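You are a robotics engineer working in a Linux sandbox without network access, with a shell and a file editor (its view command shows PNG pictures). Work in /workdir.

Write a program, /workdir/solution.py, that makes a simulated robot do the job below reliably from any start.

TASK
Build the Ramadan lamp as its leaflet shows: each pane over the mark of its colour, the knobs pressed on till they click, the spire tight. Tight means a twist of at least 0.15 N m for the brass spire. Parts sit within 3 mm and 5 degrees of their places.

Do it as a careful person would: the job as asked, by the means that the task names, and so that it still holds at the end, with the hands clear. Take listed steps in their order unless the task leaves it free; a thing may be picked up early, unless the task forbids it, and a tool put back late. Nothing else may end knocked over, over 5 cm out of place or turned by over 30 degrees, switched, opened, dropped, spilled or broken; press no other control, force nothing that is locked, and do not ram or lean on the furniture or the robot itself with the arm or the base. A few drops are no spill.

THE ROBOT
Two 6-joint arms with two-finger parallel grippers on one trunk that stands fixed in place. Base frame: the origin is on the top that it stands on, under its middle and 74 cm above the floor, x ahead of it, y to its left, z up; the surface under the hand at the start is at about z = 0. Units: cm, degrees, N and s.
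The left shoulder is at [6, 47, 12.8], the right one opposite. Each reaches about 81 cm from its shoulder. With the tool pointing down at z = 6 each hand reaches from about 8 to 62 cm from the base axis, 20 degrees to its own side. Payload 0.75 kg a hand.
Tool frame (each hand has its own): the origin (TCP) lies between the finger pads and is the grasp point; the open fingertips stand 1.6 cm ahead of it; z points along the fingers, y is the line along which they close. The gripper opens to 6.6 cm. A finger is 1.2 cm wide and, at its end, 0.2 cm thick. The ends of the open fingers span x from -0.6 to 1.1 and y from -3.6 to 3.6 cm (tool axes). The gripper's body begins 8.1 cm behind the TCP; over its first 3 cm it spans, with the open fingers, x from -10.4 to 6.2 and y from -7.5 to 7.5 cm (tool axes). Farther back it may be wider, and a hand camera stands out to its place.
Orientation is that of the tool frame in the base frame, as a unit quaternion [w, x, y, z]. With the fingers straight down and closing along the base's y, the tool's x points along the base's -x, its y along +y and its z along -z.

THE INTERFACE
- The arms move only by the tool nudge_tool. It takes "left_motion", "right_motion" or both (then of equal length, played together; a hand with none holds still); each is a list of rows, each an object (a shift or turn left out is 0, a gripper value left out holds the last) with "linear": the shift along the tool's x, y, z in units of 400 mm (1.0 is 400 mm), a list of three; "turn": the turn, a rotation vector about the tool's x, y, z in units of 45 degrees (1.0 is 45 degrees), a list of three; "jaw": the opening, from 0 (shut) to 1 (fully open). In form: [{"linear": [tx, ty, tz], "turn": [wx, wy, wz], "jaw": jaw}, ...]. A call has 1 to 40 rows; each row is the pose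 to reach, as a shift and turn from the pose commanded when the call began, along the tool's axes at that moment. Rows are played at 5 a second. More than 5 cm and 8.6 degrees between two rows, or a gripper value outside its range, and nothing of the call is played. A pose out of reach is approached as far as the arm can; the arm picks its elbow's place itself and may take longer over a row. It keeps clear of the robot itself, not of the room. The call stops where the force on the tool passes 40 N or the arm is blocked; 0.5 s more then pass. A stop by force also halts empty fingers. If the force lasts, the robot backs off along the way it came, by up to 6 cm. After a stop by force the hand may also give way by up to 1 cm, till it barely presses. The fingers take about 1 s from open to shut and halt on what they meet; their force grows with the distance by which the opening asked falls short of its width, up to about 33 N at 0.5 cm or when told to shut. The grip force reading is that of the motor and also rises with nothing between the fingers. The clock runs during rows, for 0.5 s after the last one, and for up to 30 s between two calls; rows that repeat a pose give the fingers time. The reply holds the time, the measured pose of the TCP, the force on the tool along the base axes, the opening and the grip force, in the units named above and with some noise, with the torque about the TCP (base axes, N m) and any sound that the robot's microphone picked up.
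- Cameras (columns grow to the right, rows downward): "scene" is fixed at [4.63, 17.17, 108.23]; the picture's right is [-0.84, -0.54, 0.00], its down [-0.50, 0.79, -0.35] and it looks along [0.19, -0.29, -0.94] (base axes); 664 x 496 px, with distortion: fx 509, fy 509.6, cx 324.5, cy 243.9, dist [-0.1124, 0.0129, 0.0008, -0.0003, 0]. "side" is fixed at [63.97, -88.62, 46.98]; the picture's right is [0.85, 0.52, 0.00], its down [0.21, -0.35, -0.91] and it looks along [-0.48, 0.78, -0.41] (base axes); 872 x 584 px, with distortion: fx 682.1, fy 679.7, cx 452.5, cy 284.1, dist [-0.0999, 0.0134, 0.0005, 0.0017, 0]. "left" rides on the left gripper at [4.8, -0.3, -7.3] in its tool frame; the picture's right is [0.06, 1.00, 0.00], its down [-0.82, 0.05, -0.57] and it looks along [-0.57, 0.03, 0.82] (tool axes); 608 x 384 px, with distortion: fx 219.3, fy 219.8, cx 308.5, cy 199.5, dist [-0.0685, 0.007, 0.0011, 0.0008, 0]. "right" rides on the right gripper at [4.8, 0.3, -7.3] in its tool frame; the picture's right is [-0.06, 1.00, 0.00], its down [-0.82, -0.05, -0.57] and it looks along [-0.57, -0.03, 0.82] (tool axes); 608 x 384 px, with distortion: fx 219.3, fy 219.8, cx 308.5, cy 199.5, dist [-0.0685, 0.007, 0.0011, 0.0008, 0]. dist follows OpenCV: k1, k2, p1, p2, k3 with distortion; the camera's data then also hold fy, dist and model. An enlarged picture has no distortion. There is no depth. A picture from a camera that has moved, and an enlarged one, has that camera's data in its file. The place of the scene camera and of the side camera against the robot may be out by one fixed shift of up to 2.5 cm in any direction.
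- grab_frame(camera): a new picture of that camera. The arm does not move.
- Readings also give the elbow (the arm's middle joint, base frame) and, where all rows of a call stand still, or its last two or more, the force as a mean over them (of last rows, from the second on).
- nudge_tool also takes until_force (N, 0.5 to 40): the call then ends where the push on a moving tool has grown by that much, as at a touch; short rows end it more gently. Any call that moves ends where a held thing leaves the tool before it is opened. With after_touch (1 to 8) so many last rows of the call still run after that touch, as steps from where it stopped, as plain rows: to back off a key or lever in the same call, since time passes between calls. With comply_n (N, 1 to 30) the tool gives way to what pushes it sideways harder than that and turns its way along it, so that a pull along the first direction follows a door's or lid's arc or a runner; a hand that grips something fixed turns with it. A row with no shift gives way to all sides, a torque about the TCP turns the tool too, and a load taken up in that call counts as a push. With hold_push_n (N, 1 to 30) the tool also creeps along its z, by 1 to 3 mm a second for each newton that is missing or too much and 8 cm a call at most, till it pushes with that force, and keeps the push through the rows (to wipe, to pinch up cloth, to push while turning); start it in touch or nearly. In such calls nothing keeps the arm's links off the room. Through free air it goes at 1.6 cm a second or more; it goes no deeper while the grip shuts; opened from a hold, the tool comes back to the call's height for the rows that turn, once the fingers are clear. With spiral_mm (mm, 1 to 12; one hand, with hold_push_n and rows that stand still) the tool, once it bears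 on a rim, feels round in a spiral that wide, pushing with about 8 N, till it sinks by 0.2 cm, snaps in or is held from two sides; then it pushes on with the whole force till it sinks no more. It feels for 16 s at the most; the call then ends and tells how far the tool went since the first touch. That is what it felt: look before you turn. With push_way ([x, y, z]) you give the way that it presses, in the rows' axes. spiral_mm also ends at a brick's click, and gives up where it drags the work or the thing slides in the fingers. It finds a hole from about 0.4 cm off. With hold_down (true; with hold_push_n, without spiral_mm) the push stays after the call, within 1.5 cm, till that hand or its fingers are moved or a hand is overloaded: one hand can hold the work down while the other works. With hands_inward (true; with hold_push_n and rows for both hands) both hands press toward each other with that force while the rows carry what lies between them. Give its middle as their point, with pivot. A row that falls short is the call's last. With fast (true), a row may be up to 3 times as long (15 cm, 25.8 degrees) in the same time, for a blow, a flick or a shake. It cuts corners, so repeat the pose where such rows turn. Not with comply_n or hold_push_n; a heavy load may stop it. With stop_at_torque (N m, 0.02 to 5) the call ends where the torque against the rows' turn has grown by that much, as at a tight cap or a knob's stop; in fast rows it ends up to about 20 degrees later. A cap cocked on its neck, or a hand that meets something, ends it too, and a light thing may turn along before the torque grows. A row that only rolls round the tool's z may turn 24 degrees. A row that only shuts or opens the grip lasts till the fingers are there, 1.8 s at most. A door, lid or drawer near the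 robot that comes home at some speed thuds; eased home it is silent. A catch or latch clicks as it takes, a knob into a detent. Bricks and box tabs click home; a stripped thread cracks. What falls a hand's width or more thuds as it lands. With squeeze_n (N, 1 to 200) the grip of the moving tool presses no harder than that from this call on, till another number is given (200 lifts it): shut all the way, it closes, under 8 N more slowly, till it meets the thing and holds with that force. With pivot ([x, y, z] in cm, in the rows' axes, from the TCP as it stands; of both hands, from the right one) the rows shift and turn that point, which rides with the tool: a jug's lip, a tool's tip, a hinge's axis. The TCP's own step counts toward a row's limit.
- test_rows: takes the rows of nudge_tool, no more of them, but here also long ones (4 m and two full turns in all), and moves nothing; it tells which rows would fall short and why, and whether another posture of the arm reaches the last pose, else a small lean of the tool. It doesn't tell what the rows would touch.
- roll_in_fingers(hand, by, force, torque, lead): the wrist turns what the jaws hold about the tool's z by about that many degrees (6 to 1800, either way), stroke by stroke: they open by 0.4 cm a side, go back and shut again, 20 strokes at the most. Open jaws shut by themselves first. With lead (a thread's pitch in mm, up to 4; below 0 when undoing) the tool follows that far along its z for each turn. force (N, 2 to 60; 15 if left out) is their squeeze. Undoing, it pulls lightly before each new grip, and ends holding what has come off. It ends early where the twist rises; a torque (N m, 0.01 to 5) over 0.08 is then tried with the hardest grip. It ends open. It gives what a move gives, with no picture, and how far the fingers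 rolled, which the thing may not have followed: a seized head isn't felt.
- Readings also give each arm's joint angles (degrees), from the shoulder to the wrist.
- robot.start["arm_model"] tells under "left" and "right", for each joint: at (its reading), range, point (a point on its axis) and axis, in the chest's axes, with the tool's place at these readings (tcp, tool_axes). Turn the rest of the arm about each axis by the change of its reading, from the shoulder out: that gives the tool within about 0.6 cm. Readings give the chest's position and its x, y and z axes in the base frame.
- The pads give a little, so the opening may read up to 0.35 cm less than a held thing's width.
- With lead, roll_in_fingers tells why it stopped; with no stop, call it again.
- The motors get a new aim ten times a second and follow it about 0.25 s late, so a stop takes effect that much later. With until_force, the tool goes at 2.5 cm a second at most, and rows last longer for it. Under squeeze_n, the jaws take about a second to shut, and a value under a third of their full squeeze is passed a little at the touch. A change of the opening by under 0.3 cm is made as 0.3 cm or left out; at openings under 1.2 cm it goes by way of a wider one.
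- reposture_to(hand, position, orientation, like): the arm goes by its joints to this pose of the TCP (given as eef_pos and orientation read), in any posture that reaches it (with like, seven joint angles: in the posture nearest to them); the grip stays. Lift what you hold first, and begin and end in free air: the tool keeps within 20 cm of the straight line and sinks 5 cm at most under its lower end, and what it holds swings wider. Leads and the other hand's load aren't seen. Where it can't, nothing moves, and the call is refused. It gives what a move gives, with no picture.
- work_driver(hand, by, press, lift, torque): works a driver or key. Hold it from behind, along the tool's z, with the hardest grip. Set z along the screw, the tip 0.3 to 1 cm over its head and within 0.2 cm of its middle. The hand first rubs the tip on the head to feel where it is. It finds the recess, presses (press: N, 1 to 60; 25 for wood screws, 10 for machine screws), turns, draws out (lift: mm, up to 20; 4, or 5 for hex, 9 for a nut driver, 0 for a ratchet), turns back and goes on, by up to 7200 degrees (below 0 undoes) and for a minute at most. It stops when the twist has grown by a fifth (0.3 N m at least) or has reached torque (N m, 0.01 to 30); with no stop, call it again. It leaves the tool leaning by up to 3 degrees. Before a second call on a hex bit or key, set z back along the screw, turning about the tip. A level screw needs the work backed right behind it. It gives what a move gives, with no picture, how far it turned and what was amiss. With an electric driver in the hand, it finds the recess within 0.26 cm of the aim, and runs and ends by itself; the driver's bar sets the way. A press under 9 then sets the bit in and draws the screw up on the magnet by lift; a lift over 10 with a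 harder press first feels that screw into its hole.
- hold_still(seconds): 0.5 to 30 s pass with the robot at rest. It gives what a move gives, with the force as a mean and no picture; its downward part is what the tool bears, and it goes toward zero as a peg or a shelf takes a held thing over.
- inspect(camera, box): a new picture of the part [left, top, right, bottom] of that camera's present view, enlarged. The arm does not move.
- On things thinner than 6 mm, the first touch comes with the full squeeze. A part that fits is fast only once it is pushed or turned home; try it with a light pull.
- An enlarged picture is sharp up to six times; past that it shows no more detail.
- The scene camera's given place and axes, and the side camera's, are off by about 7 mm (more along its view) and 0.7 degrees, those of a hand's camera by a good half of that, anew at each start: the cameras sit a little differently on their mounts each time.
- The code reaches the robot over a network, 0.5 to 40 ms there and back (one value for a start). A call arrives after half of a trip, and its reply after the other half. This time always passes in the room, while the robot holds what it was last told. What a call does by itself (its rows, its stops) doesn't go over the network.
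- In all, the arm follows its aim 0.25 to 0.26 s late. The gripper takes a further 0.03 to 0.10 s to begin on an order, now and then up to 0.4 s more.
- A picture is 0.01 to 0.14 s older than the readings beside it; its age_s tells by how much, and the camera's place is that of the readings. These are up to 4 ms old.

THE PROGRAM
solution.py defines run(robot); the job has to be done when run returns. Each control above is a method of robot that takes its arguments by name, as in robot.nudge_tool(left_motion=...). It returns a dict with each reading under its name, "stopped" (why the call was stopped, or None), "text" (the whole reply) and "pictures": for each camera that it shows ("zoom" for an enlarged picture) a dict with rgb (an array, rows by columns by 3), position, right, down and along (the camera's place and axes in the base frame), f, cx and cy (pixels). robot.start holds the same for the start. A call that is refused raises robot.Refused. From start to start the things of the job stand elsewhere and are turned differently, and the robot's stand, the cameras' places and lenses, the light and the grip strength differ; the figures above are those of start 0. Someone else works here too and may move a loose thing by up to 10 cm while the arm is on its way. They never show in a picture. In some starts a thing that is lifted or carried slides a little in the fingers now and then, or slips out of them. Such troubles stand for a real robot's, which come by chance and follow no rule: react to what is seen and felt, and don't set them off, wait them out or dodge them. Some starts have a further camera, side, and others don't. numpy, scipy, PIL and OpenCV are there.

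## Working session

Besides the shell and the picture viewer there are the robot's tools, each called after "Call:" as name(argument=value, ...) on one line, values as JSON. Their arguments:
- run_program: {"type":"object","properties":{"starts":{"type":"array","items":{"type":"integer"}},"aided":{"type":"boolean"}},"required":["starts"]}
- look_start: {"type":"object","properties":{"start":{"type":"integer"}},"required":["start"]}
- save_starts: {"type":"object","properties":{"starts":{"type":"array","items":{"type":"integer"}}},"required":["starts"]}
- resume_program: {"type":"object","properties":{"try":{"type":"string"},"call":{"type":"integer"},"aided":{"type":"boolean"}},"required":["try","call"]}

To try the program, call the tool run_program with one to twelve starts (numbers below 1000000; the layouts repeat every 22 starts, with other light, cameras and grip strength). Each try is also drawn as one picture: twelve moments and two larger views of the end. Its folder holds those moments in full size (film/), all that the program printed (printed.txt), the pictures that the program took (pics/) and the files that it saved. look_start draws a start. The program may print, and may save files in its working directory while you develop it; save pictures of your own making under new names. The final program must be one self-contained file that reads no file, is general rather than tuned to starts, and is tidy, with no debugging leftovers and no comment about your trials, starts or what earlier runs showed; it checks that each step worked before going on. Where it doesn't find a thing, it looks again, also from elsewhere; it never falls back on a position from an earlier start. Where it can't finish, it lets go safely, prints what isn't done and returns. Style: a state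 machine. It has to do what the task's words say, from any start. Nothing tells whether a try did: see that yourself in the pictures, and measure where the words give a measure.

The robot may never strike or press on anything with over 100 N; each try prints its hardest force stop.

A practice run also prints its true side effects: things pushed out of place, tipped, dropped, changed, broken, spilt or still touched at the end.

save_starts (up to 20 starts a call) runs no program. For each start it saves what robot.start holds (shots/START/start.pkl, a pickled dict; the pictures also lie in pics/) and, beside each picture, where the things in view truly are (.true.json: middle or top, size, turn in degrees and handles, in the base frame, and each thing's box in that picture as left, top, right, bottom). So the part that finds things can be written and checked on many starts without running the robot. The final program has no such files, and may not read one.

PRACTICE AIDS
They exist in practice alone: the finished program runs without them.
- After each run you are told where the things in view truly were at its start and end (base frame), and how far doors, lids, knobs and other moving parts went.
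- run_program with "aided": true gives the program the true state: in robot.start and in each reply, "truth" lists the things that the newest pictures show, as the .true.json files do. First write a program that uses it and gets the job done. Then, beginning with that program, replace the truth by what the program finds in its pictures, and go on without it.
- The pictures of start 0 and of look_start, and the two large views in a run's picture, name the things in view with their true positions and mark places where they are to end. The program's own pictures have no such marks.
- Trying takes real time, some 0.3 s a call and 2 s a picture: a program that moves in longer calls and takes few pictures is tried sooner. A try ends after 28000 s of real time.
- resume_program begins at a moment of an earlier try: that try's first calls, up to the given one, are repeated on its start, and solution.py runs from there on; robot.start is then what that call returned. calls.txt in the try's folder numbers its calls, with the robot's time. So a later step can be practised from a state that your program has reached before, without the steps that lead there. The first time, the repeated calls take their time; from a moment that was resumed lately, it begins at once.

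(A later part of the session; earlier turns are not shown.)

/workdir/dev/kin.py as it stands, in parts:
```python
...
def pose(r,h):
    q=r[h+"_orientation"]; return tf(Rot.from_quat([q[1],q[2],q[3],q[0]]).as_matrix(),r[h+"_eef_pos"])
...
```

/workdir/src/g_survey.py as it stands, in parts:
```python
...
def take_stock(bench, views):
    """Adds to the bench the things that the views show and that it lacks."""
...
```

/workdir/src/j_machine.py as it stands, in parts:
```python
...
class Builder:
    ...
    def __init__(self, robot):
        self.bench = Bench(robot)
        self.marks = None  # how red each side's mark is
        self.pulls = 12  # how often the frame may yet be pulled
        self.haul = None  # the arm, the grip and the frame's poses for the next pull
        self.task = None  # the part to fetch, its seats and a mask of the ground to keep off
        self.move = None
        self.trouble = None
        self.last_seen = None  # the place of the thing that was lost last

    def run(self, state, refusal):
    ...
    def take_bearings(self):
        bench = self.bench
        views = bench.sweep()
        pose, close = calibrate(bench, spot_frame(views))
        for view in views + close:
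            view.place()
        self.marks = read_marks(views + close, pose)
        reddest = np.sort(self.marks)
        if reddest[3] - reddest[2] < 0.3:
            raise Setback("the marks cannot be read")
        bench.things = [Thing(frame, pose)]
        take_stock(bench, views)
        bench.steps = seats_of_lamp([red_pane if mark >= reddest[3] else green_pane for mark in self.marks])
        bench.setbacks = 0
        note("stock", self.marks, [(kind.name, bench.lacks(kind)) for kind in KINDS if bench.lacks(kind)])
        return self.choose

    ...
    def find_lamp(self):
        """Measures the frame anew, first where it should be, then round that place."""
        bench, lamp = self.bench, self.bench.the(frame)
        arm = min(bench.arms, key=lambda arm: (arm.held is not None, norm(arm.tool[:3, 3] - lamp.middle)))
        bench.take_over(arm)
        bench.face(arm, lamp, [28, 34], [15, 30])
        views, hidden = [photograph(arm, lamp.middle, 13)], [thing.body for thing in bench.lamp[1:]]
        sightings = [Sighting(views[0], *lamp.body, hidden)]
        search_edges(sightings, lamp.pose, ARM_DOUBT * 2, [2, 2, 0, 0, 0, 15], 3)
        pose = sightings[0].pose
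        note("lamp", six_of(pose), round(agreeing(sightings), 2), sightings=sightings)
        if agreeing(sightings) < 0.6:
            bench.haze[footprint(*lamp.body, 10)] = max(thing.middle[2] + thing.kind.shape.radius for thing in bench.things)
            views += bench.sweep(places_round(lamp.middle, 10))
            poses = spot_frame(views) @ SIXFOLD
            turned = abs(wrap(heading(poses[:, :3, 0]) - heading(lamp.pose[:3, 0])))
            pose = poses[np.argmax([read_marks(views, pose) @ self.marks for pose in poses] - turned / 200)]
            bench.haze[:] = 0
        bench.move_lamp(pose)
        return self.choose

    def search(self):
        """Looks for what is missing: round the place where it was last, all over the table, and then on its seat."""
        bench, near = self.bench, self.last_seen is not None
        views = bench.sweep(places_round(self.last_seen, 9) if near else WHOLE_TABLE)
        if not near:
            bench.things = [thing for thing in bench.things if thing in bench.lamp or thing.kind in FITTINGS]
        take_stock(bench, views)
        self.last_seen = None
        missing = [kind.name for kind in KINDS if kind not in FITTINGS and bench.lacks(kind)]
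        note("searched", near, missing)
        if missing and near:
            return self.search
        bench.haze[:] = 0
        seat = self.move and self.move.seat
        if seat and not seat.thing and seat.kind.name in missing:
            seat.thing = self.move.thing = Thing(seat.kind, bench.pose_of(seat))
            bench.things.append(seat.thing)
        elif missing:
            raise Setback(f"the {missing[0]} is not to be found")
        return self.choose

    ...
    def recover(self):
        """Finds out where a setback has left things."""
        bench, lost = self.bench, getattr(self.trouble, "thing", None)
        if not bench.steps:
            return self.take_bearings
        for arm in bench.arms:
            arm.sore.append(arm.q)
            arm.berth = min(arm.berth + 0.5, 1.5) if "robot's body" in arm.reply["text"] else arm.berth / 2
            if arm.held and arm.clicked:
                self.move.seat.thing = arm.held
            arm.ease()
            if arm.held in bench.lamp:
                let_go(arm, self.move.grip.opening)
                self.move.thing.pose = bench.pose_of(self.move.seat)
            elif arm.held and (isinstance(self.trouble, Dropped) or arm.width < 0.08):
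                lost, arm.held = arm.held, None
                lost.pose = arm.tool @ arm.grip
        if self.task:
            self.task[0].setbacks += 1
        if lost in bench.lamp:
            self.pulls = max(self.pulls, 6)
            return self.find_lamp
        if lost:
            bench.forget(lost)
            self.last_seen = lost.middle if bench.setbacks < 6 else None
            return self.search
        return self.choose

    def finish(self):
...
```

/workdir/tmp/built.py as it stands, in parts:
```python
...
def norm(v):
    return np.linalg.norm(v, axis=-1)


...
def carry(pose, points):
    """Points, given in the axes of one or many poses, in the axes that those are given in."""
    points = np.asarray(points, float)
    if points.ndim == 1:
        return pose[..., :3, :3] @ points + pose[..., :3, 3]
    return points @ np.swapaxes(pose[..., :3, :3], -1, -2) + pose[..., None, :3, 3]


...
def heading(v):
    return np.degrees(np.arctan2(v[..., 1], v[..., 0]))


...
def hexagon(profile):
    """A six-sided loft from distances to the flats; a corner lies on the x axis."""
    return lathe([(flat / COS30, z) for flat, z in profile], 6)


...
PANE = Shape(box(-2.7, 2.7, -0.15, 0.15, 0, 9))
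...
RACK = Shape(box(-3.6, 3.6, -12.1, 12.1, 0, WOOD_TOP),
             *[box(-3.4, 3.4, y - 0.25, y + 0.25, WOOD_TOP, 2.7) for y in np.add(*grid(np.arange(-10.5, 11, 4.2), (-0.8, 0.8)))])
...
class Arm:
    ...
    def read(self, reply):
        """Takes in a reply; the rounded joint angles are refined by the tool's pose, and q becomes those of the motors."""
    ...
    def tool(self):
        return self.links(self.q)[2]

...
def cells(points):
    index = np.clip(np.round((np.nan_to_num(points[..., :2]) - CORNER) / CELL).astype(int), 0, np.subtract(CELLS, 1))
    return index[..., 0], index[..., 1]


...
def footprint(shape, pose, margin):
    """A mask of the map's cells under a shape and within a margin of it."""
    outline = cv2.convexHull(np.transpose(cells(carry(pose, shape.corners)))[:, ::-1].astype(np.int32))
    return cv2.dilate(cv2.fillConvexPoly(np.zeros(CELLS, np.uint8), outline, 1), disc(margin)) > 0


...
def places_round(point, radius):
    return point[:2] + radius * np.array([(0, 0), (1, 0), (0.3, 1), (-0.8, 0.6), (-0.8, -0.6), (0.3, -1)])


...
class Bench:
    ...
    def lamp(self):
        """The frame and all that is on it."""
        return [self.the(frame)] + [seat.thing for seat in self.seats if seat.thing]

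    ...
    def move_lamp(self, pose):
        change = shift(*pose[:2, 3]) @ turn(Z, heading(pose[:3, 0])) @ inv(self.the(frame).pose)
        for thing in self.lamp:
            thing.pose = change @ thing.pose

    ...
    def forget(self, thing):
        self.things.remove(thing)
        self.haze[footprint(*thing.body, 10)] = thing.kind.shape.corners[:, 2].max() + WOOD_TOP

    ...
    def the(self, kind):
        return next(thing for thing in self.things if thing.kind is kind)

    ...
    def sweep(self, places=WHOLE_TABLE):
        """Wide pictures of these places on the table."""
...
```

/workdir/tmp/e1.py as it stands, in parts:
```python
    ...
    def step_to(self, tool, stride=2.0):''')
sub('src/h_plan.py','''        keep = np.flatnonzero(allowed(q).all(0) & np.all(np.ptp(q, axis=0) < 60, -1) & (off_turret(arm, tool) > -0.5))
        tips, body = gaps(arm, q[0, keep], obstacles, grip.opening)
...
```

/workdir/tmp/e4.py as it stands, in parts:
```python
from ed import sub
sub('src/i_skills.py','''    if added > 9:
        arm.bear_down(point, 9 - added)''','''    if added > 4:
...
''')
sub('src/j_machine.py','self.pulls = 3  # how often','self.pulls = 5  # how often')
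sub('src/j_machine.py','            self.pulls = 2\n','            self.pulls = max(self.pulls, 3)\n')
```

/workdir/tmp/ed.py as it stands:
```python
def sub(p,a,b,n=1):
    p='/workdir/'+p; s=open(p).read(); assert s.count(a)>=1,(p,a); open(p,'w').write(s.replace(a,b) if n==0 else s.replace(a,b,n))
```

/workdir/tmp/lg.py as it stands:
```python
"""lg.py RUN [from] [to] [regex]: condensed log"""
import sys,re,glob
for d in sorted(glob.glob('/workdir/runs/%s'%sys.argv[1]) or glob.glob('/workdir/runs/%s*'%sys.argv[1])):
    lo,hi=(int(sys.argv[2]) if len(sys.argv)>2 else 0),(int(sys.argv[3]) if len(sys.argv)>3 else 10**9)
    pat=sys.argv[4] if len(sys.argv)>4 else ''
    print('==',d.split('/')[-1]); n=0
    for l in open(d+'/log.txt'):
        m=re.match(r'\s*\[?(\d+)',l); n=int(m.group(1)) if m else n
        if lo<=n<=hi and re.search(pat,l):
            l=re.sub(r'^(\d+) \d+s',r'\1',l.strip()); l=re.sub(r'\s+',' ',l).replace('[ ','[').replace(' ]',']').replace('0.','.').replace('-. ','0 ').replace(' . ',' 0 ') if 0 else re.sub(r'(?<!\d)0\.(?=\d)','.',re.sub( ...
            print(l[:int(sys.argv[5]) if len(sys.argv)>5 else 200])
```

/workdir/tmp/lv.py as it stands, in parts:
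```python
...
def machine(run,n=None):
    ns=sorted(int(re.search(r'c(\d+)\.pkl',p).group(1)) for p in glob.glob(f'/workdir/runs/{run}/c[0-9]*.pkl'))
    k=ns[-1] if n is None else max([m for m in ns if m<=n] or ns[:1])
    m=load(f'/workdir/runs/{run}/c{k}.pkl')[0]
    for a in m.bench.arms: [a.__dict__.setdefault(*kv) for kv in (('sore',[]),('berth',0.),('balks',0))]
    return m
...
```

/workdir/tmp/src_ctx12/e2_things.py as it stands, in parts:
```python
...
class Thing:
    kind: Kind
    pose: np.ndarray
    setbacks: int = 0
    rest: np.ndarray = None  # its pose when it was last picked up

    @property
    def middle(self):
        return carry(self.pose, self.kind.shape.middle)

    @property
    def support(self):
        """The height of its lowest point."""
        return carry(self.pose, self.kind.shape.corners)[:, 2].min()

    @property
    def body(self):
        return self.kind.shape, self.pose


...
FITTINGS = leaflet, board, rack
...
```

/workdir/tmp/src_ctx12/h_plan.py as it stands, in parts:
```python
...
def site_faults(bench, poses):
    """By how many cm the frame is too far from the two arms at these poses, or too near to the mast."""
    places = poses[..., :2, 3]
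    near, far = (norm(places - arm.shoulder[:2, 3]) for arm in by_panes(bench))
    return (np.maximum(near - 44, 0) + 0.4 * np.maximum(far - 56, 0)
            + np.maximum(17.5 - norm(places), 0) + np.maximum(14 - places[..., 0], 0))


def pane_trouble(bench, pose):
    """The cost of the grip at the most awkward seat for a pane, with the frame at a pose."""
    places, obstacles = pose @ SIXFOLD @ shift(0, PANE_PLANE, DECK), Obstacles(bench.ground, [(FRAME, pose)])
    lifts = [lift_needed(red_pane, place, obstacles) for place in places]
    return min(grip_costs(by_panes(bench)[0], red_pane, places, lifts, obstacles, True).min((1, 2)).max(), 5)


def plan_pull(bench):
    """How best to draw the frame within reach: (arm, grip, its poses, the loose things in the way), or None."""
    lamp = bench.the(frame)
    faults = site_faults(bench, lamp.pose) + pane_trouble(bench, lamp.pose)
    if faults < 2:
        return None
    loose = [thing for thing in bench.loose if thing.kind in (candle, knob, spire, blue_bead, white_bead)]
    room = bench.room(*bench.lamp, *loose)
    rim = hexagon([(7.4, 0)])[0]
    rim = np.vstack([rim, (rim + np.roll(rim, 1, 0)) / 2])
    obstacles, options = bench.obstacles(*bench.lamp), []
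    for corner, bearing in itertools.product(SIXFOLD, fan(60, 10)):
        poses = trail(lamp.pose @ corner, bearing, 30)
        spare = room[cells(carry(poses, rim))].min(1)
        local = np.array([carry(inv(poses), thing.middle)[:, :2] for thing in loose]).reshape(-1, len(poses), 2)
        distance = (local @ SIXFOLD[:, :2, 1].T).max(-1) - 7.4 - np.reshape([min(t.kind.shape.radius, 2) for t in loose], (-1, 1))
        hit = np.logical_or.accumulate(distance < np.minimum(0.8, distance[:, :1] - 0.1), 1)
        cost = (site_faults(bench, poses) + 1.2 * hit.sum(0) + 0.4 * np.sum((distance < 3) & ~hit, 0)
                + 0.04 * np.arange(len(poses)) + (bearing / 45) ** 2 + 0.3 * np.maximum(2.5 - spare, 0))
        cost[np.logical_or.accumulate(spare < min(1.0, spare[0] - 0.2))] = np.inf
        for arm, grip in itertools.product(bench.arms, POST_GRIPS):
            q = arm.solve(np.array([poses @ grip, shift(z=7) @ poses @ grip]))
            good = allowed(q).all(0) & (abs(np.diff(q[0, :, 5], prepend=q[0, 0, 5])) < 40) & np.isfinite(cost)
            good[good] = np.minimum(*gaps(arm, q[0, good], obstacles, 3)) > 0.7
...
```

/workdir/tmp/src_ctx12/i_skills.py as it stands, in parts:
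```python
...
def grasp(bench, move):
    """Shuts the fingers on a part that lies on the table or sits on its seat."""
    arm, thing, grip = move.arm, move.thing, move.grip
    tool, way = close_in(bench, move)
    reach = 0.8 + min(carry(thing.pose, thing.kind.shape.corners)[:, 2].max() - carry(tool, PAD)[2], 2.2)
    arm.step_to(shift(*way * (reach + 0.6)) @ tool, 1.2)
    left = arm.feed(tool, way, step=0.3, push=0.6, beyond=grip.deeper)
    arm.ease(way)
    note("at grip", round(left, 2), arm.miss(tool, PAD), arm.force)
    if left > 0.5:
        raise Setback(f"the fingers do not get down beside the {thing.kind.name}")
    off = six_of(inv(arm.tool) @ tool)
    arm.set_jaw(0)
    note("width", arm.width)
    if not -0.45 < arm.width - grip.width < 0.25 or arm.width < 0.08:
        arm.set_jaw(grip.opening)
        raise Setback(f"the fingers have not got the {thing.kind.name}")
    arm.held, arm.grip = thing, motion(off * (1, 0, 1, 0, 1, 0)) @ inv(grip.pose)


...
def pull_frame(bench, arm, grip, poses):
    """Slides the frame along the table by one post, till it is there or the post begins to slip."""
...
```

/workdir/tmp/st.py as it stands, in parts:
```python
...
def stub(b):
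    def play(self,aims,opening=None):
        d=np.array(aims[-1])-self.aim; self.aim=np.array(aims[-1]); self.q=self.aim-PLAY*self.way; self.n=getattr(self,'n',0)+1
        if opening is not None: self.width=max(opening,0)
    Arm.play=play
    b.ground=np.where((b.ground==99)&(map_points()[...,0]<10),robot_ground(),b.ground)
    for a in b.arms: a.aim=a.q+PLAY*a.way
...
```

```bash
cd /workdir/tmp && python lg.py 047_start20 310 467 'SETB| T |lamp|before|pull|taut|post' 110 | head -50; sed -n '455,463p' ../runs/047_start20/calls.txt | cut -c1-200;  python lg.py 047_start28 240 310 'SETB| T |lamp|before|pull|taut|post' 110
```

```text
== 047_start20
[315] T corner knob [5.2 -19.7 .6] 150.0 90
315 before pull .8
327 post 1.46
329 taut [.54 -.28 .04] [15.5 12.5 2.6] 1.46
330 pull [.69 -.56 .05] [13.5 9.8 2.6] 1.43
331 pull [1.3 -.94 .03] [17.2 9. 3.1] 1.43
332 pull [1.53 -.98 -0.] [19.9 5. 4.1] 1.42
333 pull [-.47 -.06 -.07] [17. 3.8 2.2] 1.38
334 pull [-.24 .05 -.11] [12.8 1.6 -.1] 1.37
335 pull [-.07 .08 -.12] [16.6 6. 2.] 1.34
336 pull [-.38 .15 -.15] [11.6 2.7 -4.5] 1.18
339 state find_lamp
[344] T six-sided frame [30.2 -3.3 7.3] -58.0 0
[344] T red pane [36.6 27.2 5.7] .0 0
[344] T green pane [36.6 14.6 5.7] .0 0
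[344] T red pane [36.6 23. 5.7] .0 0
[344] T green pane [36.6 10.4 5.7] .0 0
[344] T red pane [36.6 18.8 5.7] .0 0
[344] T green pane [36.6 6.2 5.7] .0 0
344 lamp [30.26 -3.57 -.03 -.13 .06 61.92] .85
436 state pull
[442] T corner knob [16.4 -12.1 .6] 29.0 90
442 before pull .82
452 post 1.45
454 taut [.18 .16 -.27] [9.4 -14. -3.3] 1.43
455 pull [.31 .28 -.26] [10.9 -15.1 -2.7] 1.42
456 pull [.4 .21 -.22] [9.8 -14.1 -5.2] 1.37
457 pull [.33 .36 -.17] [11.1 -11.6 -5.4] 1.36
458 pull [.15 .14 -.07] [10. -10.3 -7.7] 1.36
459 pull [-.2 -.09 .12] [9.9 -11.7 -7.2] 1.28
461 SETBACK the frame is not where it was
462 state find_lamp
[467] T six-sided frame [21.4 5.8 7.3] -50.0 0
[467] T red pane [37.2 29.3 5.7] -4.0 0
[467] T green pane [36.5 16.7 5.7] -3.0 0
[467] T red pane [37. 25.1 5.7] -4.0 0
[467] T green pane [36.3 12.5 5.7] -3.0 0
[467] T red pane [36.7 20.9 5.7] -4.0 0
[467] T green pane [36.1 8.4 5.7] -3.0 0
467 lamp [21.48 5.65 0. .03 -.01 69.66] .86
455 671.1 s nudge_tool
456 672.9 s nudge_tool
457 674.6 s nudge_tool
458 676.4 s nudge_tool
459 677.9 s nudge_tool
460 680.5 s nudge_tool
461 681.8 s nudge_tool
462 682.5 s nudge_tool
463 684.2 s nudge_tool
== 047_start28
250 post 1.45
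252 taut [.19 .16 -.25] [8.6 -16. -1.1] 1.49
253 pull [.4 .25 -.28] [9.8 -16.8 -.9] 1.45
254 pull [.47 .37 -.26] [10.4 -15.1 -2.2] 1.42
255 pull [.43 .32 -.2] [10.2 -14.3 -5.8] 1.42
256 pull [.14 .14 -.14] [10.7 -12.6 -7.] 1.42
257 pull [-.16 -.1 -.07] [9.8 -11.4 -7.4] 1.29
258 pull [-.47 -.12 -.01] [7.3 -14. -8.8] 1.25
259 pull [-.42 -.06 .08] [6.3 -13.2 -10.] 1.25
260 pull [-.07 -.13 .14] [5.8 -10.8 -9.4] 1.25
263 state find_lamp
[268] T six-sided frame [17.9 5.5 7.3] 149.0 0
268 lamp [17.89 5.61 0. -0. -.02 29.2] .85
[271] T six-sided frame [13.9 12.5 7.3] 149.0 0
[296] T held battery candle off [-.14 .03 -.05] tilt 1
297 SETBACK the frame is not where it was
297 state find_lamp
302 lamp [18.64 7.88 .01 .02 -.04 40.08] .23
[306] T held battery candle off [.07 .06 .03] tilt 1
```

```bash
cd /workdir/tmp && cat ../dev/harness.py; python lg.py 047_start42 310 600 'SETB| T |lamp \[|pull \[|taut' 110 | head -60
```

```text
import os; os.environ["OPENBLAS_NUM_THREADS"]="1"
import re,sys,pickle,time,copy,glob; sys.path.insert(0,'/workdir/src')
import numpy as np
np.set_printoptions(precision=2,suppress=True,linewidth=200)
class Proxy:
    """counts calls, logs truth; not pickled"""
    def __init__(s,robot): s._r=robot; s.start=robot.start; s.Refused=robot.Refused; s.n=0; s.truth=[]; s.t=0; s.on_truth=lambda t:0
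    def __getattr__(s,name):
        if name.startswith('__'): raise AttributeError(name)
        f=getattr(s._r,name)
        def call(**k):
            s.n+=1; r=f(**k); s.t=r.get('time_s',s.t)
            if 'truth' in r: s.truth=r['truth']; name=='inspect' and s.on_truth(s.truth)
            t=r.get('text','')
            odd=[l for l in t.split('\n') if not re.match(r'(left_|right_|time_s|chest |stops so far|(left|right) joints allow)',l)]
            if name=='inspect': odd=[l for l in odd if 'heard' in l]
            if odd or r.get('stopped'): log('   [%d]'%s.n,r.get('stopped'),' / '.join(odd)[:400])
            return r
        return call
    def __reduce__(s): return (type(None),())
def log(*a):
    with open('log.txt','a') as f: print(*a,file=f)
import gzip
def dump(name,obj):
    with gzip.open(name+'.pkl','wb',1) as f: pickle.dump(obj,f)
def load(p): return pickle.load(gzip.open(p) if open(p,'rb').read(2)==b'\x1f\x8b' else open(p,'rb'))
def revive(b,robot):
    for a in b.arms: a.robot=robot
def noter(robot,pics=True):
    """replacement for note(): logs words and writes overlay pictures"""
    import cv2
    from show import bgr,dots,mont
    def note(*a,view=None,bodies=(),sightings=None,moves=None):
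        log('%d %ds'%(robot.n,robot.t),*a)
        if not pics: return
        if view is not None:
            im=bgr(view)
            for s,p in bodies: dots(im,view,s,p)
            cv2.imwrite('n%04d.jpg'%robot.n,im)
        if sightings:
            ims={}
            for s in sightings:
                p=s.pose
                dots(ims.setdefault(id(s.view),bgr(s.view)),s.view,s.shape,p,(255,0,255) if s.doubts[0]==0 else (255,255,0),s.others,sp=4)
            mont(list(ims.values()),'n%04d.jpg'%robot.n,len(ims),500)
            if pics>1: dump('s%04d'%robot.n,(sightings,moves))
    return note
import copyreg
def _kind(name):
    import e2_things
    return next(k for k in e2_things.KINDS if k.name==name)
def _shape(name):
    import c_shapes
    return c_shapes.FINGERS[name] if name in (1,-1) else getattr(c_shapes,name)
def byref():
    import e2_things,c_shapes
    copyreg.pickle(e2_things.Kind,lambda k:(_kind,(k.name,)))
    names={id(v):k for k,v in vars(c_shapes).items() if isinstance(v,c_shapes.Shape)}; names.update({id(v):k for k,v in c_shapes.FINGERS.items()})
    copyreg.pickle(c_shapes.Shape,lambda s:(_shape,(names[id(s)],)))
== 047_start42
[310] T corner knob [6.8 -27. .6] 150.0 90
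324 taut [.15 -.46 -.09] [7. -3.2 -2.6] 1.47
325 pull [.4 -.27 -.18] [13. 2.7 2.] 1.4
326 pull [-.02 -.03 -.23] [14.6 4.7 -.7] 1.08
[334] T six-sided frame [41.5 -8.8 7.3] -100.0 0
334 lamp [41.41 -8.82 -.01 -.06 0. 20.37] .85
[382] T corner knob [27.2 17.2 .6] 90.0 90
399 taut [-.03 .03 -.31] [7.4 -4.7 -.1] 1.5
400 pull [-.38 .2 -.35] [3.3 -9. -6.5] 1.4
401 pull [-.8 .33 -.29] [-1.8 -11.1 -9.9] 1.36
402 pull [-.47 .31 -.14] [3.3 -2.7 -13.7] 1.36
403 pull [.29 -.26 .1] [-.3 -9.6 -8.5] 1.12
[411] T six-sided frame [36. -6.7 7.3] -117.0 0
411 lamp [35.9 -6.74 -0. -.08 .01 2.7] .87
431 taut [.29 -.09 -.08] [3.4 -14.8 .6] 1.47
432 pull [.17 .01 -.14] [5.3 -10.3 0.] 1.44
433 pull [-.3 .23 -.16] [7.5 -10. -5.3] 1.33
434 pull [-.08 .08 -.08] [6.2 -6.9 -5.2] 1.08
[442] T six-sided frame [30.5 -5. 7.3] -125.0 0
442 lamp [30.47 -4.97 .01 -.09 .01 -4.81] .86
463 taut [.44 -.07 -.06] [12.9 0. 3.2] 1.47
464 pull [-.18 .16 -.15] [7.1 -12.7 1.] 1.44
465 pull [-.1 -.03 -.18] [6.7 -9.8 -6.4] 1.4
466 pull [-.25 -.07 -.22] [5.7 -10.7 -2.8] 1.36
467 pull [-.18 .09 -.1] [5.5 -12.9 -7.7] 1.15
[474] T six-sided frame [23.1 -1.9 7.3] -131.0 0
474 lamp [22.97 -1.85 .01 -.07 .03 -11.03] .86
[558] T corner knob [7.2 -9. .6] -90.0 90
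570 taut [.3 -.6 -.01] [6.2 -17.9 -.5] 1.47
571 pull [0. 0. .01] [5.7 -16. -.6] 1.47
572 pull [-.03 -.07 .03] [6.8 -16.8 -2.6] 1.47
573 pull [-.06 0. .01] [6.1 -16.5 -.6] 1.47
574 pull [-.06 .07 .03] [5.1 -16.5 -2.3] 1.47
[582] T six-sided frame [20.3 5.9 7.3] -131.0 0
582 lamp [20.24 5.94 .04 .13 -.04 -11.11] .77
```

```bash
cd /workdir/tmp && python lg.py 047_start20 459 462 '' 300; python lg.py 047_start28 297 372 'SETB| T |lamp \[|state|move' 110; cat > pv.py <<'EOF'
from lv import *
m=machine('047_start20',462); b=m.bench; P=m.haul[2]
print('planned',[(p[:2,3].round(1).tolist(),round(heading(p[:3,0]))) for p in P[::3]],len(P),m.haul[0].side)
R=b.the(rack); print('rack',R.pose[:2,3].round(1),round(heading(R.pose[:3,0])),RACK.corners.min(0),RACK.corners.max(0))
room=b.room(*b.lamp); rim=hexagon([(7.4,0)])[0]; rim=np.vstack([rim,(rim+np.roll(rim,1,0))/2]); print(room[cells(carry(P,rim))].min(1))
room=b.room(*[t for t in b.things if t.kind is not rack]); print(room[cells(carry(P,rim))].min(1))
EOF
python pv.py
```

```text
== 047_start20
459 pull [-.2 -.09 .12] [9.9 -11.7 -7.2] 1.28
[460] stopped in row 7 (left hand): the held thing left the tool; the commanded pose is now the measured one stopped in row 7 (left hand): the held thing left the tool; the commanded pose is now the measured one
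461 SETBACK the frame is not where it was
461 state recover
462 state find_lamp
== 047_start28
297 SETBACK the frame is not where it was
297 state recover
297 state find_lamp
302 lamp [18.64 7.88 .01 .02 -.04 40.08] .23
[306] T held battery candle off [.07 .06 .03] tilt 1
309 state choose
309 state reconsider
309 move on True
309 state deliver
[313] T held battery candle off [-.18 .11 -.03] tilt 0
342 state fasten
345 state check
[347] T battery candle [13.8 12.4 7.9] -76.0 0
350 state tick_off
350 state choose
350 state pull
planned [([30.3, -3.6], 122), ([28.4, -1.3], 128), ([26.4, 0.8], 132), ([24.3, 2.9], 135), ([22.1, 4.9], 137)] 14 left
rack [37.  16.2] 2 [ -3.6 -12.1   0. ] [ 3.6 12.1  2.7]
[0.   0.4  1.2  0.8  0.2  1.   1.4  0.6  0.4  1.2  2.   2.72 2.4  1.4 ]
[0.   0.4  1.2  0.8  0.2  1.   1.4  0.6  0.4  1.2  2.   2.72 3.4  4.  ]
```

```bash
cd /workdir/tmp && python - <<'EOF'
from ed import sub
sub('src/j_machine.py','''        self.last_seen = None  # the place of the thing that was lost last
''','''        self.lost = None  # the thing that has to be found before the work goes on
''')
sub('src/j_machine.py','''        bench = self.bench
        if any(arm.held for arm in bench.arms):
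            return self.reconsider
''','''        bench = self.bench
        if self.lost in bench.lamp:
            return self.find_lamp
        if bench.haze.any():
            return self.search
        if any(arm.held for arm in bench.arms):
            return self.reconsider
''')
sub('src/j_machine.py','''        self.task = None
        pull_frame(self.bench, *self.haul)
        return self.find_lamp
''','''        self.task, self.lost = None, self.bench.the(frame)
        pull_frame(self.bench, *self.haul)
        return self.find_lamp
''')
sub('src/j_machine.py','''            bench.haze[footprint(*lamp.body, 10)] = max(thing.middle[2] + thing.kind.shape.radius for thing in bench.things)
''','''            bench.haze[footprint(*lamp.body, 10)] = max(thing.top for thing in bench.lamp)
''')
sub('src/j_machine.py','''            bench.haze[:] = 0
        bench.move_lamp(pose)
''','''        bench.move_lamp(pose)
        bench.haze[:], self.lost = 0, None
''')
sub('src/j_machine.py','''        bench, near = self.bench, self.last_seen is not None
        views = bench.sweep(places_round(self.last_seen, 9) if near else WHOLE_TABLE)
        if not near:
            bench.things = [thing for thing in bench.things if thing in bench.lamp or thing.kind in FITTINGS]
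        take_stock(bench, views)
        self.last_seen = None
''','''        bench, near = self.bench, self.lost and self.bench.setbacks < 6
        views = bench.sweep(places_round(self.lost.middle, 9) if near else WHOLE_TABLE)
        if not near:
            bench.things = [thing for thing in bench.things if thing in bench.lamp or thing.kind in FITTINGS]
        elif self.lost.kind.shape is PANE:  # the whole rack may have moved
            bench.things = [thing for thing in bench.things if thing in bench.lamp or thing.kind.shape not in (PANE, RACK)]
        take_stock(bench, views)
        self.lost = None
''')
sub('src/j_machine.py','''        if lost in bench.lamp:
            self.pulls = max(self.pulls, 6)
            return self.find_lamp
        if lost:
            bench.forget(lost)
            self.last_seen = lost.middle if bench.setbacks < 6 else None
            return self.search
        return self.choose
''','''        if lost in bench.lamp:
            self.pulls = max(self.pulls, 6)
        elif lost:
            bench.forget(lost)
        self.lost = lost or self.lost
        return self.choose
''')
sub('src/e2_things.py','''    @property
    def body(self):''','''    @property
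    def top(self):
        return carry(self.pose, self.kind.shape.corners)[:, 2].max()

    @property
    def body(self):''')
sub('src/i_skills.py','min(carry(thing.pose, thing.kind.shape.corners)[:, 2].max() - carry(tool, PAD)[2], 2.2)','min(thing.top - carry(tool, PAD)[2], 2.2)')
sub('src/h_plan.py','''    rim = hexagon([(7.4, 0)])[0]
    rim = np.vstack([rim, (rim + np.roll(rim, 1, 0)) / 2])
''','''    rim = hexagon([(7.4, 0)])[0]
    rim = np.linspace(rim, np.roll(rim, 1, 0), 12, endpoint=False).reshape(-1, 3)
''')
sub('src/h_plan.py','''        spare = room[cells(carry(poses, rim))].min(1)
''','''        spare = room[cells(carry(poses, rim))]
        spare = spare.min(1) - 0.3 * np.sum(spare == 0, 1)
''')
EOF
cat > pu.py <<'EOF'
from lv import *
seen=set()
for d in sorted(glob.glob('/workdir/runs/04[0-7]_*'),reverse=True):
    run=d.split('/')[-1]; L=int(run.split('start')[1])%22
    s=re.search(r'(\d+) \d+s stock',open(d+'/log.txt').read()) if os.path.exists(d+'/log.txt') else None
    if L in seen or not s: continue
    seen.add(L); b=machine(run,int(s.group(1))).bench
    if run<'044':
        for a in b.arms: a.errors[0]=0
    t0=time.time(); s='L%d %s'%(L,b.the(frame).pose[:2,3].round())
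    for k in range(5):
        p=plan_pull(b)
        if not p: break
        a,g,poses,way=p; b.things=[t for t in b.things if t not in way]
        b.move_lamp(poses[-1]@inv(poses[0])@b.the(frame).pose); s+=' %s%d/%d>%s'%(a.side[0],len(poses)-1,len(way),poses[-1,:2,3].round())
    P=b.the(frame).pose; print(s,'faults %.1f pane %.1f'%(site_faults(b,P),pane_trouble(b,P)),flush=True)
EOF
timeout 570 python pu.py
```

```text
L5 [27. 10.] l2/0>[26.  8.] faults 1.1 pane 0.2
L20 [44. -9.] r30/4>[18.  0.] l5/0>[18.  5.] faults 0.0 pane 0.2
L8 [34. -1.] l15/2>[20.  6.] faults 0.0 pane 0.2
L7 [31.  8.] l10/0>[22.  6.] faults 0.0 pane 0.2
L6 [30. -3.] l16/2>[18.  5.] faults 0.0 pane 0.3
L19 [21.  6.] faults 0.1 pane 0.3
L18 [23. 10.] faults 1.3 pane 0.2
L11 [28.  5.] l4/1>[25.  8.] faults 0.7 pane 0.4
L21 [15.  3.] l3/0>[18.  5.] faults 0.0 pane 0.2
L17 [31. 12.] l5/0>[27.  9.] faults 1.5 pane 0.3
L13 [33. 13.] l9/0>[27.  8.] faults 1.2 pane 0.4
L16 [34.  5.] l9/0>[25.  8.] faults 0.8 pane 0.2
L14 [ 34. -11.] r19/3>[19.  1.] l5/0>[21.  6.] faults 0.0 pane 0.2
L15 [15. -1.] l7/0>[17.  6.] faults 0.0 pane 0.2
L12 [30. 12.] l7/1>[24.  9.] faults 1.1 pane 0.2
L4 [17. -1.] l7/1>[17.  6.] faults 0.0 pane 0.2
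L3 [20.  7.] faults 0.0 pane 0.2
L2 [ 38. -12.] r25/2>[19.  3.] l2/0>[19.  5.] faults 0.0 pane 0.3
L1 [32. -1.] l16/4>[17.  5.] faults 0.0 pane 0.2
L0 [30.  0.] l12/2>[19.  5.] faults 0.0 pane 0.2
L9 [33.  1.] l11/1>[24.  7.] faults 0.2 pane 0.5
L10 [30. 13.] l14/0>[17.  8.] faults 0.0 pane 0.2
```

```bash
cd /workdir/tmp && python lg.py 047_start19 1400 1800 'SETB| T |move|off |press|on tip|seated|heard|reach' 120 | head -64
```

```text
== 047_start19
1406 off [.14 -.02 2.11 -.12 -2.09 .11]
1425 off [-0. -.03 .15 .37 2.42 -.41]
1426 press .79 [-1.8 -3.2 6.7] 1.15
1427 press .77 [-.4 -1.2 8.9] 1.15
1428 press .75 [.3 .1 15.6] 1.15
[1429] None heard: snap
1429 press .65 [3.3 3.8 18.2] 1.17
[1440] T corner knob [14.9 2.1 14.9] 7.0 0
1440 move right 30 30 [4.8 -17.36 .65]
[1453] None right hand out of reach, approached as far as the arm can: row 1 (row 1: the arm would meet the robot's body
1453 SETBACK the right arm was stopped: out of reach
1460 move right 15 75 seat
1489 off [-.07 -.14 1.38 -.3 -1.06 -.08]
1509 off [.03 .03 .14 -.24 .43 -.03]
1510 press .8 [-2.9 -1.5 5.9] 1.15
1511 press .79 [-2.5 -2. 10.8] 1.15
1512 press .78 [-4.8 -5.7 13.9] 1.15
1513 press .5 [-1.6 -3.2 17.1] 1.15
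1515 press .5 [4.3 4.1 20.6] 1.15
1517 press .52 [-.6 -.7 23.6] 1.15
1519 press .53 [-3.6 -3. 27.6] 1.15
1528 seated [.01 .02 .15 -.12 .26 -1.83] .74
1528 SETBACK the knob is not home
1528 state press_home
1542 on tip .15 [.03 -.05 .15] [.2 .3 8.8]
1543 press .8 [1.3 .2 10.4] .0
1544 press .8 [-1. 0. 14.7] .0
1545 press .8 [-1.4 .3 16.6] .0
[1546] None heard: snap
1546 press .71 [-.5 .7 23.1] .0
1555 move right 30 60 seat
[1580] T held corner knob off [-.37 .1 -.35] tilt 1
1590 off [.2 -.03 1.08 .53 -.72 .31]
1616 off [-.02 -.01 .14 .12 .07 .44]
1617 press .81 [-.3 -4.6 7.2] 1.17
1618 press .8 [.6 2.6 11.5] 1.17
1619 press .79 [-.2 .8 14.4] 1.17
1620 press .67 [.1 -6.1 18.1] 1.17
1621 press .54 [1. -3.8 18.9] 1.19
1623 press .49 [0. 1.6 23.8] 1.15
1625 press .49 [.2 -3.3 26.4] 1.15
1627 press .49 [-.7 -.4 32.] 1.15
[1633] T corner knob [20.7 11.7 15.1] -131.0 0
1636 seated [-0. -.03 .16 .4 .22 -0.] .78
1636 SETBACK the knob is not home
1636 state press_home
1654 on tip .1 [.06 -.12 .1] [-1.3 2.8 6.9]
1655 press .79 [-.4 2.5 8.] .0
1656 press .79 [-.3 1.2 12.] .0
1657 press .79 [-.3 .1 14.7] .0
1658 press .72 [.1 -.2 20.] .0
[1660] None heard: snap
1660 press .71 [-2.4 4.9 24.4] .0
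1668 move right 30 60 seat
[1696] T held corner knob off [.07 .51 -.02] tilt 2
1706 off [.03 .12 1.7 .23 -1.69 -0.]
1728 off [-.01 -.03 .15 .45 -.46 -.63]
1729 press .79 [1.7 2.3 9.5] 1.15
1730 press .79 [.8 .9 12.2] 1.15
1731 press .78 [0. .3 14.4] 1.15
1732 press .29 [1.3 1.2 16.9] 1.17
[1738] T corner knob [26.2 8.4 15.1] -26.0 0
1741 seated [.04 -.02 .16 -.49 -.27 -1.08] .8
```

```bash
cd /workdir/tmp && python lg.py 047_start19 1880 2420 'SETB| T |move|off |width|at grip|locate|heard|home|drawn' 105 | head -60
```

```text
== 047_start19
1881 home .61 [.02 .07 .12] [-2. -3.4 10.6]
1887 off [-.01 -.03 .13 .15 -.03 .43]
[1891] None heard: snap
[1900] T corner knob [15. 8.5 14.9] -100.0 0
1900 locate dome .92 .85 [38.79 -30.78 5.84] 0
1900 move right 20 20 seat
1904 locate dome .88 .74 [38.9 -30.77 5.88] 0
1919 at grip .01 [.1 .01 .03] [-5.2 -1.3 .1]
1920 width 2.1
1923 SETBACK the right arm was stopped: stopped in row 7 (right hand): the held thing left the tool; the 
[1927] T brass dome [40.8 -24.8 6.1] 167.0 3
1945 locate dome .93 .57 [40.86 -24.46 5.85] 0
1945 move right 20 20 seat
1949 locate dome .87 .51 [41.22 -24.44 5.87] 1
1964 at grip -.06 [-.04 .09 -.05] [.1 .3 2.5]
1965 width 2.08
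[1971] T held brass dome off [.44 .37 -.18] tilt 4
1980 SETBACK the dome is not to be made out in the fingers
1980 move on True
[1984] T held brass dome off [.5 -.1 -.26] tilt 3
1994 off [-.17 -.09 2.25 -.2 -.95 1.37]
1995 drawn -.05 [-.8 -8.7 -4.9]
2014 home .87 [-.07 .13 .61] [1.4 11.6 6.9]
2020 SETBACK the dome is not to be made out in the fingers
2020 move on True
[2025] T held brass dome off [.19 .39 -.16] tilt 2
2034 off [.19 -.01 2.74 -.04 -1.78 .62]
2057 home .69 [.04 .1 .63] [2.4 7.8 7.8]
2063 off [-.14 .04 .95 -.23 .52 1.01]
2068 drawn .01 [-3.3 -9.6 -5.5]
2088 home 1.01 [.02 .04 .64] [2.4 8. 5.2]
2094 off [-.17 .09 1.14 -.45 -.64 .53]
2098 drawn -.04 [-2.8 -8.6 -5.3]
2119 home .83 [.03 .18 .61] [2.1 7.5 7.3]
2125 off [-.26 .07 .84 .04 1.12 .51]
2130 drawn -.09 [-3.6 -9.4 -4.8]
2150 home .87 [-.02 .14 .64] [2.5 8.9 5.2]
2156 off [-.14 -.03 1.01 -.31 .29 .7]
2160 drawn -.03 [-3.8 -8.6 -6.]
2179 home .62 [.15 .23 .6] [1.8 4.5 9.1]
2185 off [-.02 .12 .58 .13 -.61 .82]
2190 drawn -.15 [-2.4 -8.1 -4.8]
2208 home .94 [-.05 .11 .71] [1.9 9.6 6.3]
2214 off [-.26 -.18 1.07 -.39 -.87 3.44]
2218 drawn -.17 [-3.1 -8.9 -4.2]
2240 home .73 [.04 .01 .5] [1.9 5.1 7.5]
2246 off [-.07 .04 .76 .07 -.05 .21]
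2252 drawn .01 [-4. -10. -5.6]
2253 SETBACK the dome does not go in
2253 move on False
[2277] T brass dome [41. -24.6 5.9] -136.0 0
2277 locate dome .87 .7 [41.22 -24.36 5.89] 0
2277 move right 30 30 seat
2282 locate dome .92 .81 [41.3 -24.36 5.86] 0
2296 at grip -.03 [-.01 .03 -.04] [-.1 1.1 2.8]
2297 width 2.06
[2303] T held brass dome off [-.48 .3 -.27] tilt 1
2312 off [.23 .11 2.6 .09 -.32 -.37]
2334 home .69 [.18 .06 .03] [-1.7 5.8 12.9]
```

```bash
cd /workdir/tmp && P='SETB| T |move|width|at grip|heard|locate'; python lg.py 047_start20 1390 1470 "$P" 105;  python lg.py 047_start20 1910 1990 "$P" 105; python lg.py 047_start29 1020 1110 "$P" 105; python lg.py 047_start29 1840 1930 "$P" 105
```

```text
== 047_start20
[1390] T six-sided collar [21.4 5.8 13.2] -110.0 0
1398 locate knob .91 .8 [20.34 -34.07 1.85] 90
1398 move right 30 60 seat
1403 locate knob .93 .78 [20.31 -34.07 1.85] 90
1412 at grip .01 [.01 -.02 .01] [-.2 1.2 3.8]
1413 width 1.16
[1416] stopped in row 8 (right hand): the held thing left the tool; the commanded pose is now the measure
1416 SETBACK the right arm was stopped: stopped in row 8 (right hand): the held thing left the tool; the 
[1420] T corner knob [23.2 -22. .6] 161.0 90
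1438 locate knob .88 .82 [15.82 -18.71 .65] 90
1438 move right 15 75 seat
1443 locate knob .88 .75 [15.82 -18.71 .65] 90
1453 at grip .01 [-.01 .04 .02] [.4 .6 3.]
1454 width 1.18
== 047_start20
1913 locate dome .92 .86 [53.32 -52.17 5.85] 0
1913 move right 20 20 seat
1919 locate dome .87 .89 [53.24 -52.19 5.84] 0
1934 at grip -.02 [-.04 -0. -.05] [.6 .1 1.9]
1935 width 2.1
1938 SETBACK the right arm was stopped: stopped in row 5 (right hand): the held thing left the tool; the 
[1942] T brass dome [54.1 -49. 5.9] 136.0 0
1960 locate dome .91 .8 [54.1 -49.29 5.85] 0
1960 move right 20 20 seat
1965 locate dome .88 .8 [54.06 -49.24 5.86] 0
1980 at grip .03 [-.01 .01 .03] [.7 .8 2.5]
1981 width 2.06
[1988] T held brass dome off [-.26 .22 .17] tilt 0
== 047_start29
[1027] T corner knob [8.2 -12.7 .6] 151.0 90
1027 locate knob .84 .68 [8.19 -12.62 .65] 90
1027 move right 45 45 seat
1032 locate knob .84 .75 [8.2 -12.58 .64] 90
1046 at grip .1 [.01 -.03 .09] [-1.6 -2.2 4.9]
1047 width 1.2
1050 SETBACK the right arm was stopped: stopped in row 6 (right hand): the held thing left the tool; the 
[1054] T corner knob [11.5 -9.6 .6] -34.0 90
1072 locate knob .89 .73 [32.15 -32.99 .63] 90
1072 move right 15 15 [10.2 -21.64 .65]
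1077 locate knob .8 .85 [32.13 -33.01 .64] 90
1088 at grip -.1 [.07 -.13 -.1] [.4 0. 3.9]
1089 width 1.18
== 047_start29
[1843] T white bead [22.5 6.3 23.2] -74.0 0
1851 locate spire .85 .82 [22.98 37.02 1.25] 90
1851 move left 0 0 [21.2 32.94 1.25]
1855 locate spire .79 .87 [23. 37.04 1.25] 90
1868 at grip -.05 [-.02 .04 -.05] [.1 .2 2.6]
1869 width 2.42
1871 SETBACK the left arm was stopped: stopped in row 1 (left hand): the held thing left the tool; the co
1894 locate spire .84 .85 [23.05 37.17 1.24] 90
1894 move left 0 0 [8. 20.66 1.25]
1898 locate spire .87 .86 [23.02 37.2 1.23] 90
1909 at grip .04 [-.02 0. .04] [.9 -.9 2.1]
1910 width 2.35
```

```bash
cd /workdir/runs && python - <<'EOF'
import glob,re
for d in sorted(glob.glob('03[89]_*')+glob.glob('04*')):
    try: L=open(d+'/log.txt').read().split('\n')
    except: continue
    last='';out=[]
    for i,l in enumerate(L):
        m=re.search(r'locate (\w+ ?\w*?) [01]\.',l)
        if m: last=m.group(1)
        if re.search(r'state pull',l): last='POST'
        if re.match(r'\s+\[\d+\] stopped.*left the tool',l):
            n=int(re.search(r'\[(\d+)',l).group(1)); w=[int(x.split()[0]) for x in L[:i] if re.match(r'\d+ \d+s (width|post)',x)]
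            out.append('%s@%d(+%d,row%s)'%(last,n,n-w[-1],re.search(r'row (\d+)',l).group(1)))
    if out: print(d,out)
EOF
```

```text
038_start3 ['spire@2060(+41,row2)', 'spire@2231(+138,row2)']
039_start0 ['knob@1102(+2,row1)', 'spire@2039(+47,row2)']
039_start2 ['spire@2441(+43,row2)']
039_start7 ['knob@1708(+206,row1)', 'knob@1737(+235,row1)', 'knob@1738(+236,row1)']
039_start8 ['knob@1618(+75,row1)', 'knob@1626(+83,row2)']
040_start1 ['POST@344(+5,row5)']
040_start9 ['dome@1793(+3,row1)']
041_start22 ['collar@1001(+3,row4)']
041_start23 ['spire@2420(+228,row2)']
041_start25 ['spire@2774(+286,row2)']
041_start26 ['spire@2358(+275,row2)']
041_start7 ['spire@2340(+256,row2)', 'spire@2392(+22,row1)', 'spire@2489(+65,row2)', 'spire@2638(+119,row1)']
041_start8 ['spire@2257(+290,row2)']
042_start15 ['collar@1195(+3,row16)']
042_start19 ['collar@914(+1,row6)', 'collar@1064(+1,row6)']
044_start16 ['dome@1703(+3,row6)']
044_start19 ['candle@170(+2,row2)', 'candle@171(+3,row4)', 'spire@1994(+3,row5)']
044_start20 ['POST@334(+4,row1)', 'POST@363(+3,row7)', 'POST@455(+6,row6)']
047_start19 ['dome@1923(+3,row7)']
047_start20 ['POST@460(+8,row7)', 'knob@1416(+3,row8)', 'dome@1938(+3,row5)']
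047_start29 ['knob@1050(+3,row6)', 'spire@1871(+2,row1)']
```

```bash
cd /workdir/tmp && python - <<'EOF'
from ed import sub
sub('src/j_machine.py','''            bench.things = [thing for thing in bench.things if thing in bench.lamp or thing.kind.shape not in (PANE, RACK)]
''','''            bench.things = bench.lamp + [thing for thing in bench.loose
                                         if thing.kind.shape not in (PANE, RACK) or norm(thing.middle - self.lost.middle) > 13]
''')
sub('src/j_machine.py','''            bench.things = [thing for thing in bench.things if thing in bench.lamp or thing.kind in FITTINGS]
''','''            bench.things = bench.lamp + [thing for thing in bench.loose if thing.kind in FITTINGS]
''')
EOF
cat > st6.py <<'EOF'
from st import *
m=machine('047_start49',150); b=m.bench; stub(b); m.lost=None
lamp=b.the(frame); b.haze[footprint(*lamp.body,10)]=max(t.top for t in b.lamp); print(b.haze.max())
import f_bench; f_bench.photograph=lambda arm,*a:arm.tool[:3,3].round()
print(b.sweep(places_round(lamp.middle,10)))
m=machine('047_start19',2700); b=m.bench; stub(b); lamp=b.the(frame); b.haze[footprint(*lamp.body,10)]=max(t.top for t in b.lamp); print(b.haze.max())
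print(b.sweep(places_round(lamp.middle,10)))
EOF
timeout 500 python st6.py; cd ..; python build.py tmp/built.py; sed -n 1,60p tmp/built.py
```

```text
14.6
[array([31., 10., 27.]), array([34., 10., 27.]), array([27., 20., 31.]), array([16., 16., 31.]), array([16.,  4., 31.]), array([32., -4., 26.])]
24.7
[array([17., -0., 30.]), array([24.,  1., 30.]), array([22.,  5., 29.]), array([17.,  2., 29.]), array([17., -5., 30.]), array([20., -5., 30.])]
unused: []
2390 lines; longest 138
"""Builds the Ramadan lamp: candle, panes, collar, knobs, dome, two beads and the spire.

Both arms are first calibrated on pictures of the lamp's frame and the table is surveyed. Then a
state machine takes one part after the other: it finds the part, plans a grip that suits both the
place where it lies and its seat (by way of the table if there is none), measures it in the fingers
against the lamp, feeds it in and checks the result. Lengths are in cm, angles in degrees and poses
are 4 x 4 matrices.
"""
import itertools
import re
from dataclasses import dataclass, replace
from functools import lru_cache

import cv2
import numpy as np
from scipy.spatial.transform import Rotation

cv2.setNumThreads(1)

# ---------------------------------------------------------------------------------------- geometry

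X, Y, Z = 0, 1, 2
UP = np.array([0.0, 0.0, 1.0])
COS30 = np.cos(np.pi / 6)
inv = np.linalg.inv


def norm(v):
    return np.linalg.norm(v, axis=-1)


def unit(v):
    return v / (norm(v)[..., None] + 1e-12)


def wrap(angle, period=360):
    return (angle + period / 2) % period - period / 2


def turn(axis, angle):
    """Rotations about a coordinate axis; angle may be an array."""
    a = np.radians(np.asarray(angle, float))
    i, j = (axis + 1) % 3, (axis + 2) % 3
    pose = np.zeros(a.shape + (4, 4))
    pose[..., axis, axis] = pose[..., 3, 3] = 1
    pose[..., i, i] = pose[..., j, j] = np.cos(a)
    pose[..., j, i] = np.sin(a)
    pose[..., i, j] = -np.sin(a)
    return pose


def shift(x=0.0, y=0.0, z=0.0):
    xyz = np.stack(np.broadcast_arrays(x, y, z), -1)
    pose = np.tile(np.eye(4), xyz.shape[:-1] + (1, 1))
    pose[..., :3, 3] = xyz
    return pose


def motion(six):
    """Poses from shifts and rotation vectors."""
```

```bash
cd /workdir/runs && for s in 19 20 42 27 28 29; do python - $s <<'EOF'
import re,sys
L=open('047_start%s/log.txt'%sys.argv[1]).read().split('\n'); out=[];cur=[]
for l in L:
    m=re.search(r'twist ([\d.]+)',l)
    if m: cur.append(float(m.group(1)))
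    m=re.search(r'stroke (\w+) (-?\d+)',l)
    if m: out.append('%s°:%.2f/%s'%(m.group(2),sorted(cur)[len(cur)//2] if cur else 0,max(cur or [0]))); last=cur; cur=[]
print(sys.argv[1],' '.join(out),last[-6:],[l for l in L if 'seated' in l][-1][-50:])
EOF
done
```

```text
19 299°:0.02/0.06 299°:0.03/0.08 299°:0.02/0.06 300°:0.03/0.07 297°:0.04/0.28 37°:0.26/0.29 [0.26, 0.07, 0.29]  seated [-0.   -0.01 -0.06  0.31  0.32  0.91] 0.94
20 298°:0.04/0.08 298°:0.03/0.08 298°:0.03/0.06 298°:0.02/0.07 282°:0.05/0.38 76°:0.21/0.4 [0.18, 0.24, 0.21, 0.11, 0.1, 0.4]  seated [-0.03 -0.   -0.08 -0.01 -0.28  2.83] 0.94
42 299°:0.03/0.1 298°:0.03/0.07 299°:0.05/0.09 298°:0.04/0.08 257°:0.06/0.38 49°:0.22/0.36 [0.22, 0.19, 0.16, 0.36]  seated [ 0.01 -0.03 -0.04  0.22  0.09  2.11] 0.93
27 299°:0.03/0.09 298°:0.03/0.1 298°:0.03/0.08 298°:0.03/0.07 256°:0.05/0.41 37°:0.21/0.27 [0.27, 0.21, 0.16]  seated [ 0.    0.01 -0.08 -0.08  0.15  2.77] 0.92
28 299°:0.05/0.11 299°:0.04/0.1 299°:0.04/0.1 298°:0.04/0.08 283°:0.05/0.44 36°:0.26/0.4 [0.26, 0.14, 0.4]  seated [ 0.02  0.01 -0.06 -0.03  0.04  1.51] 0.94
29 298°:0.04/0.08 298°:0.03/0.08 298°:0.04/0.07 298°:0.02/0.08 296°:0.04/0.34 36°:0.26/0.32 [0.26, 0.04, 0.32]  seated [ 0.01 -0.01 -0.05  0.11  0.05  0.05] 0.95
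```

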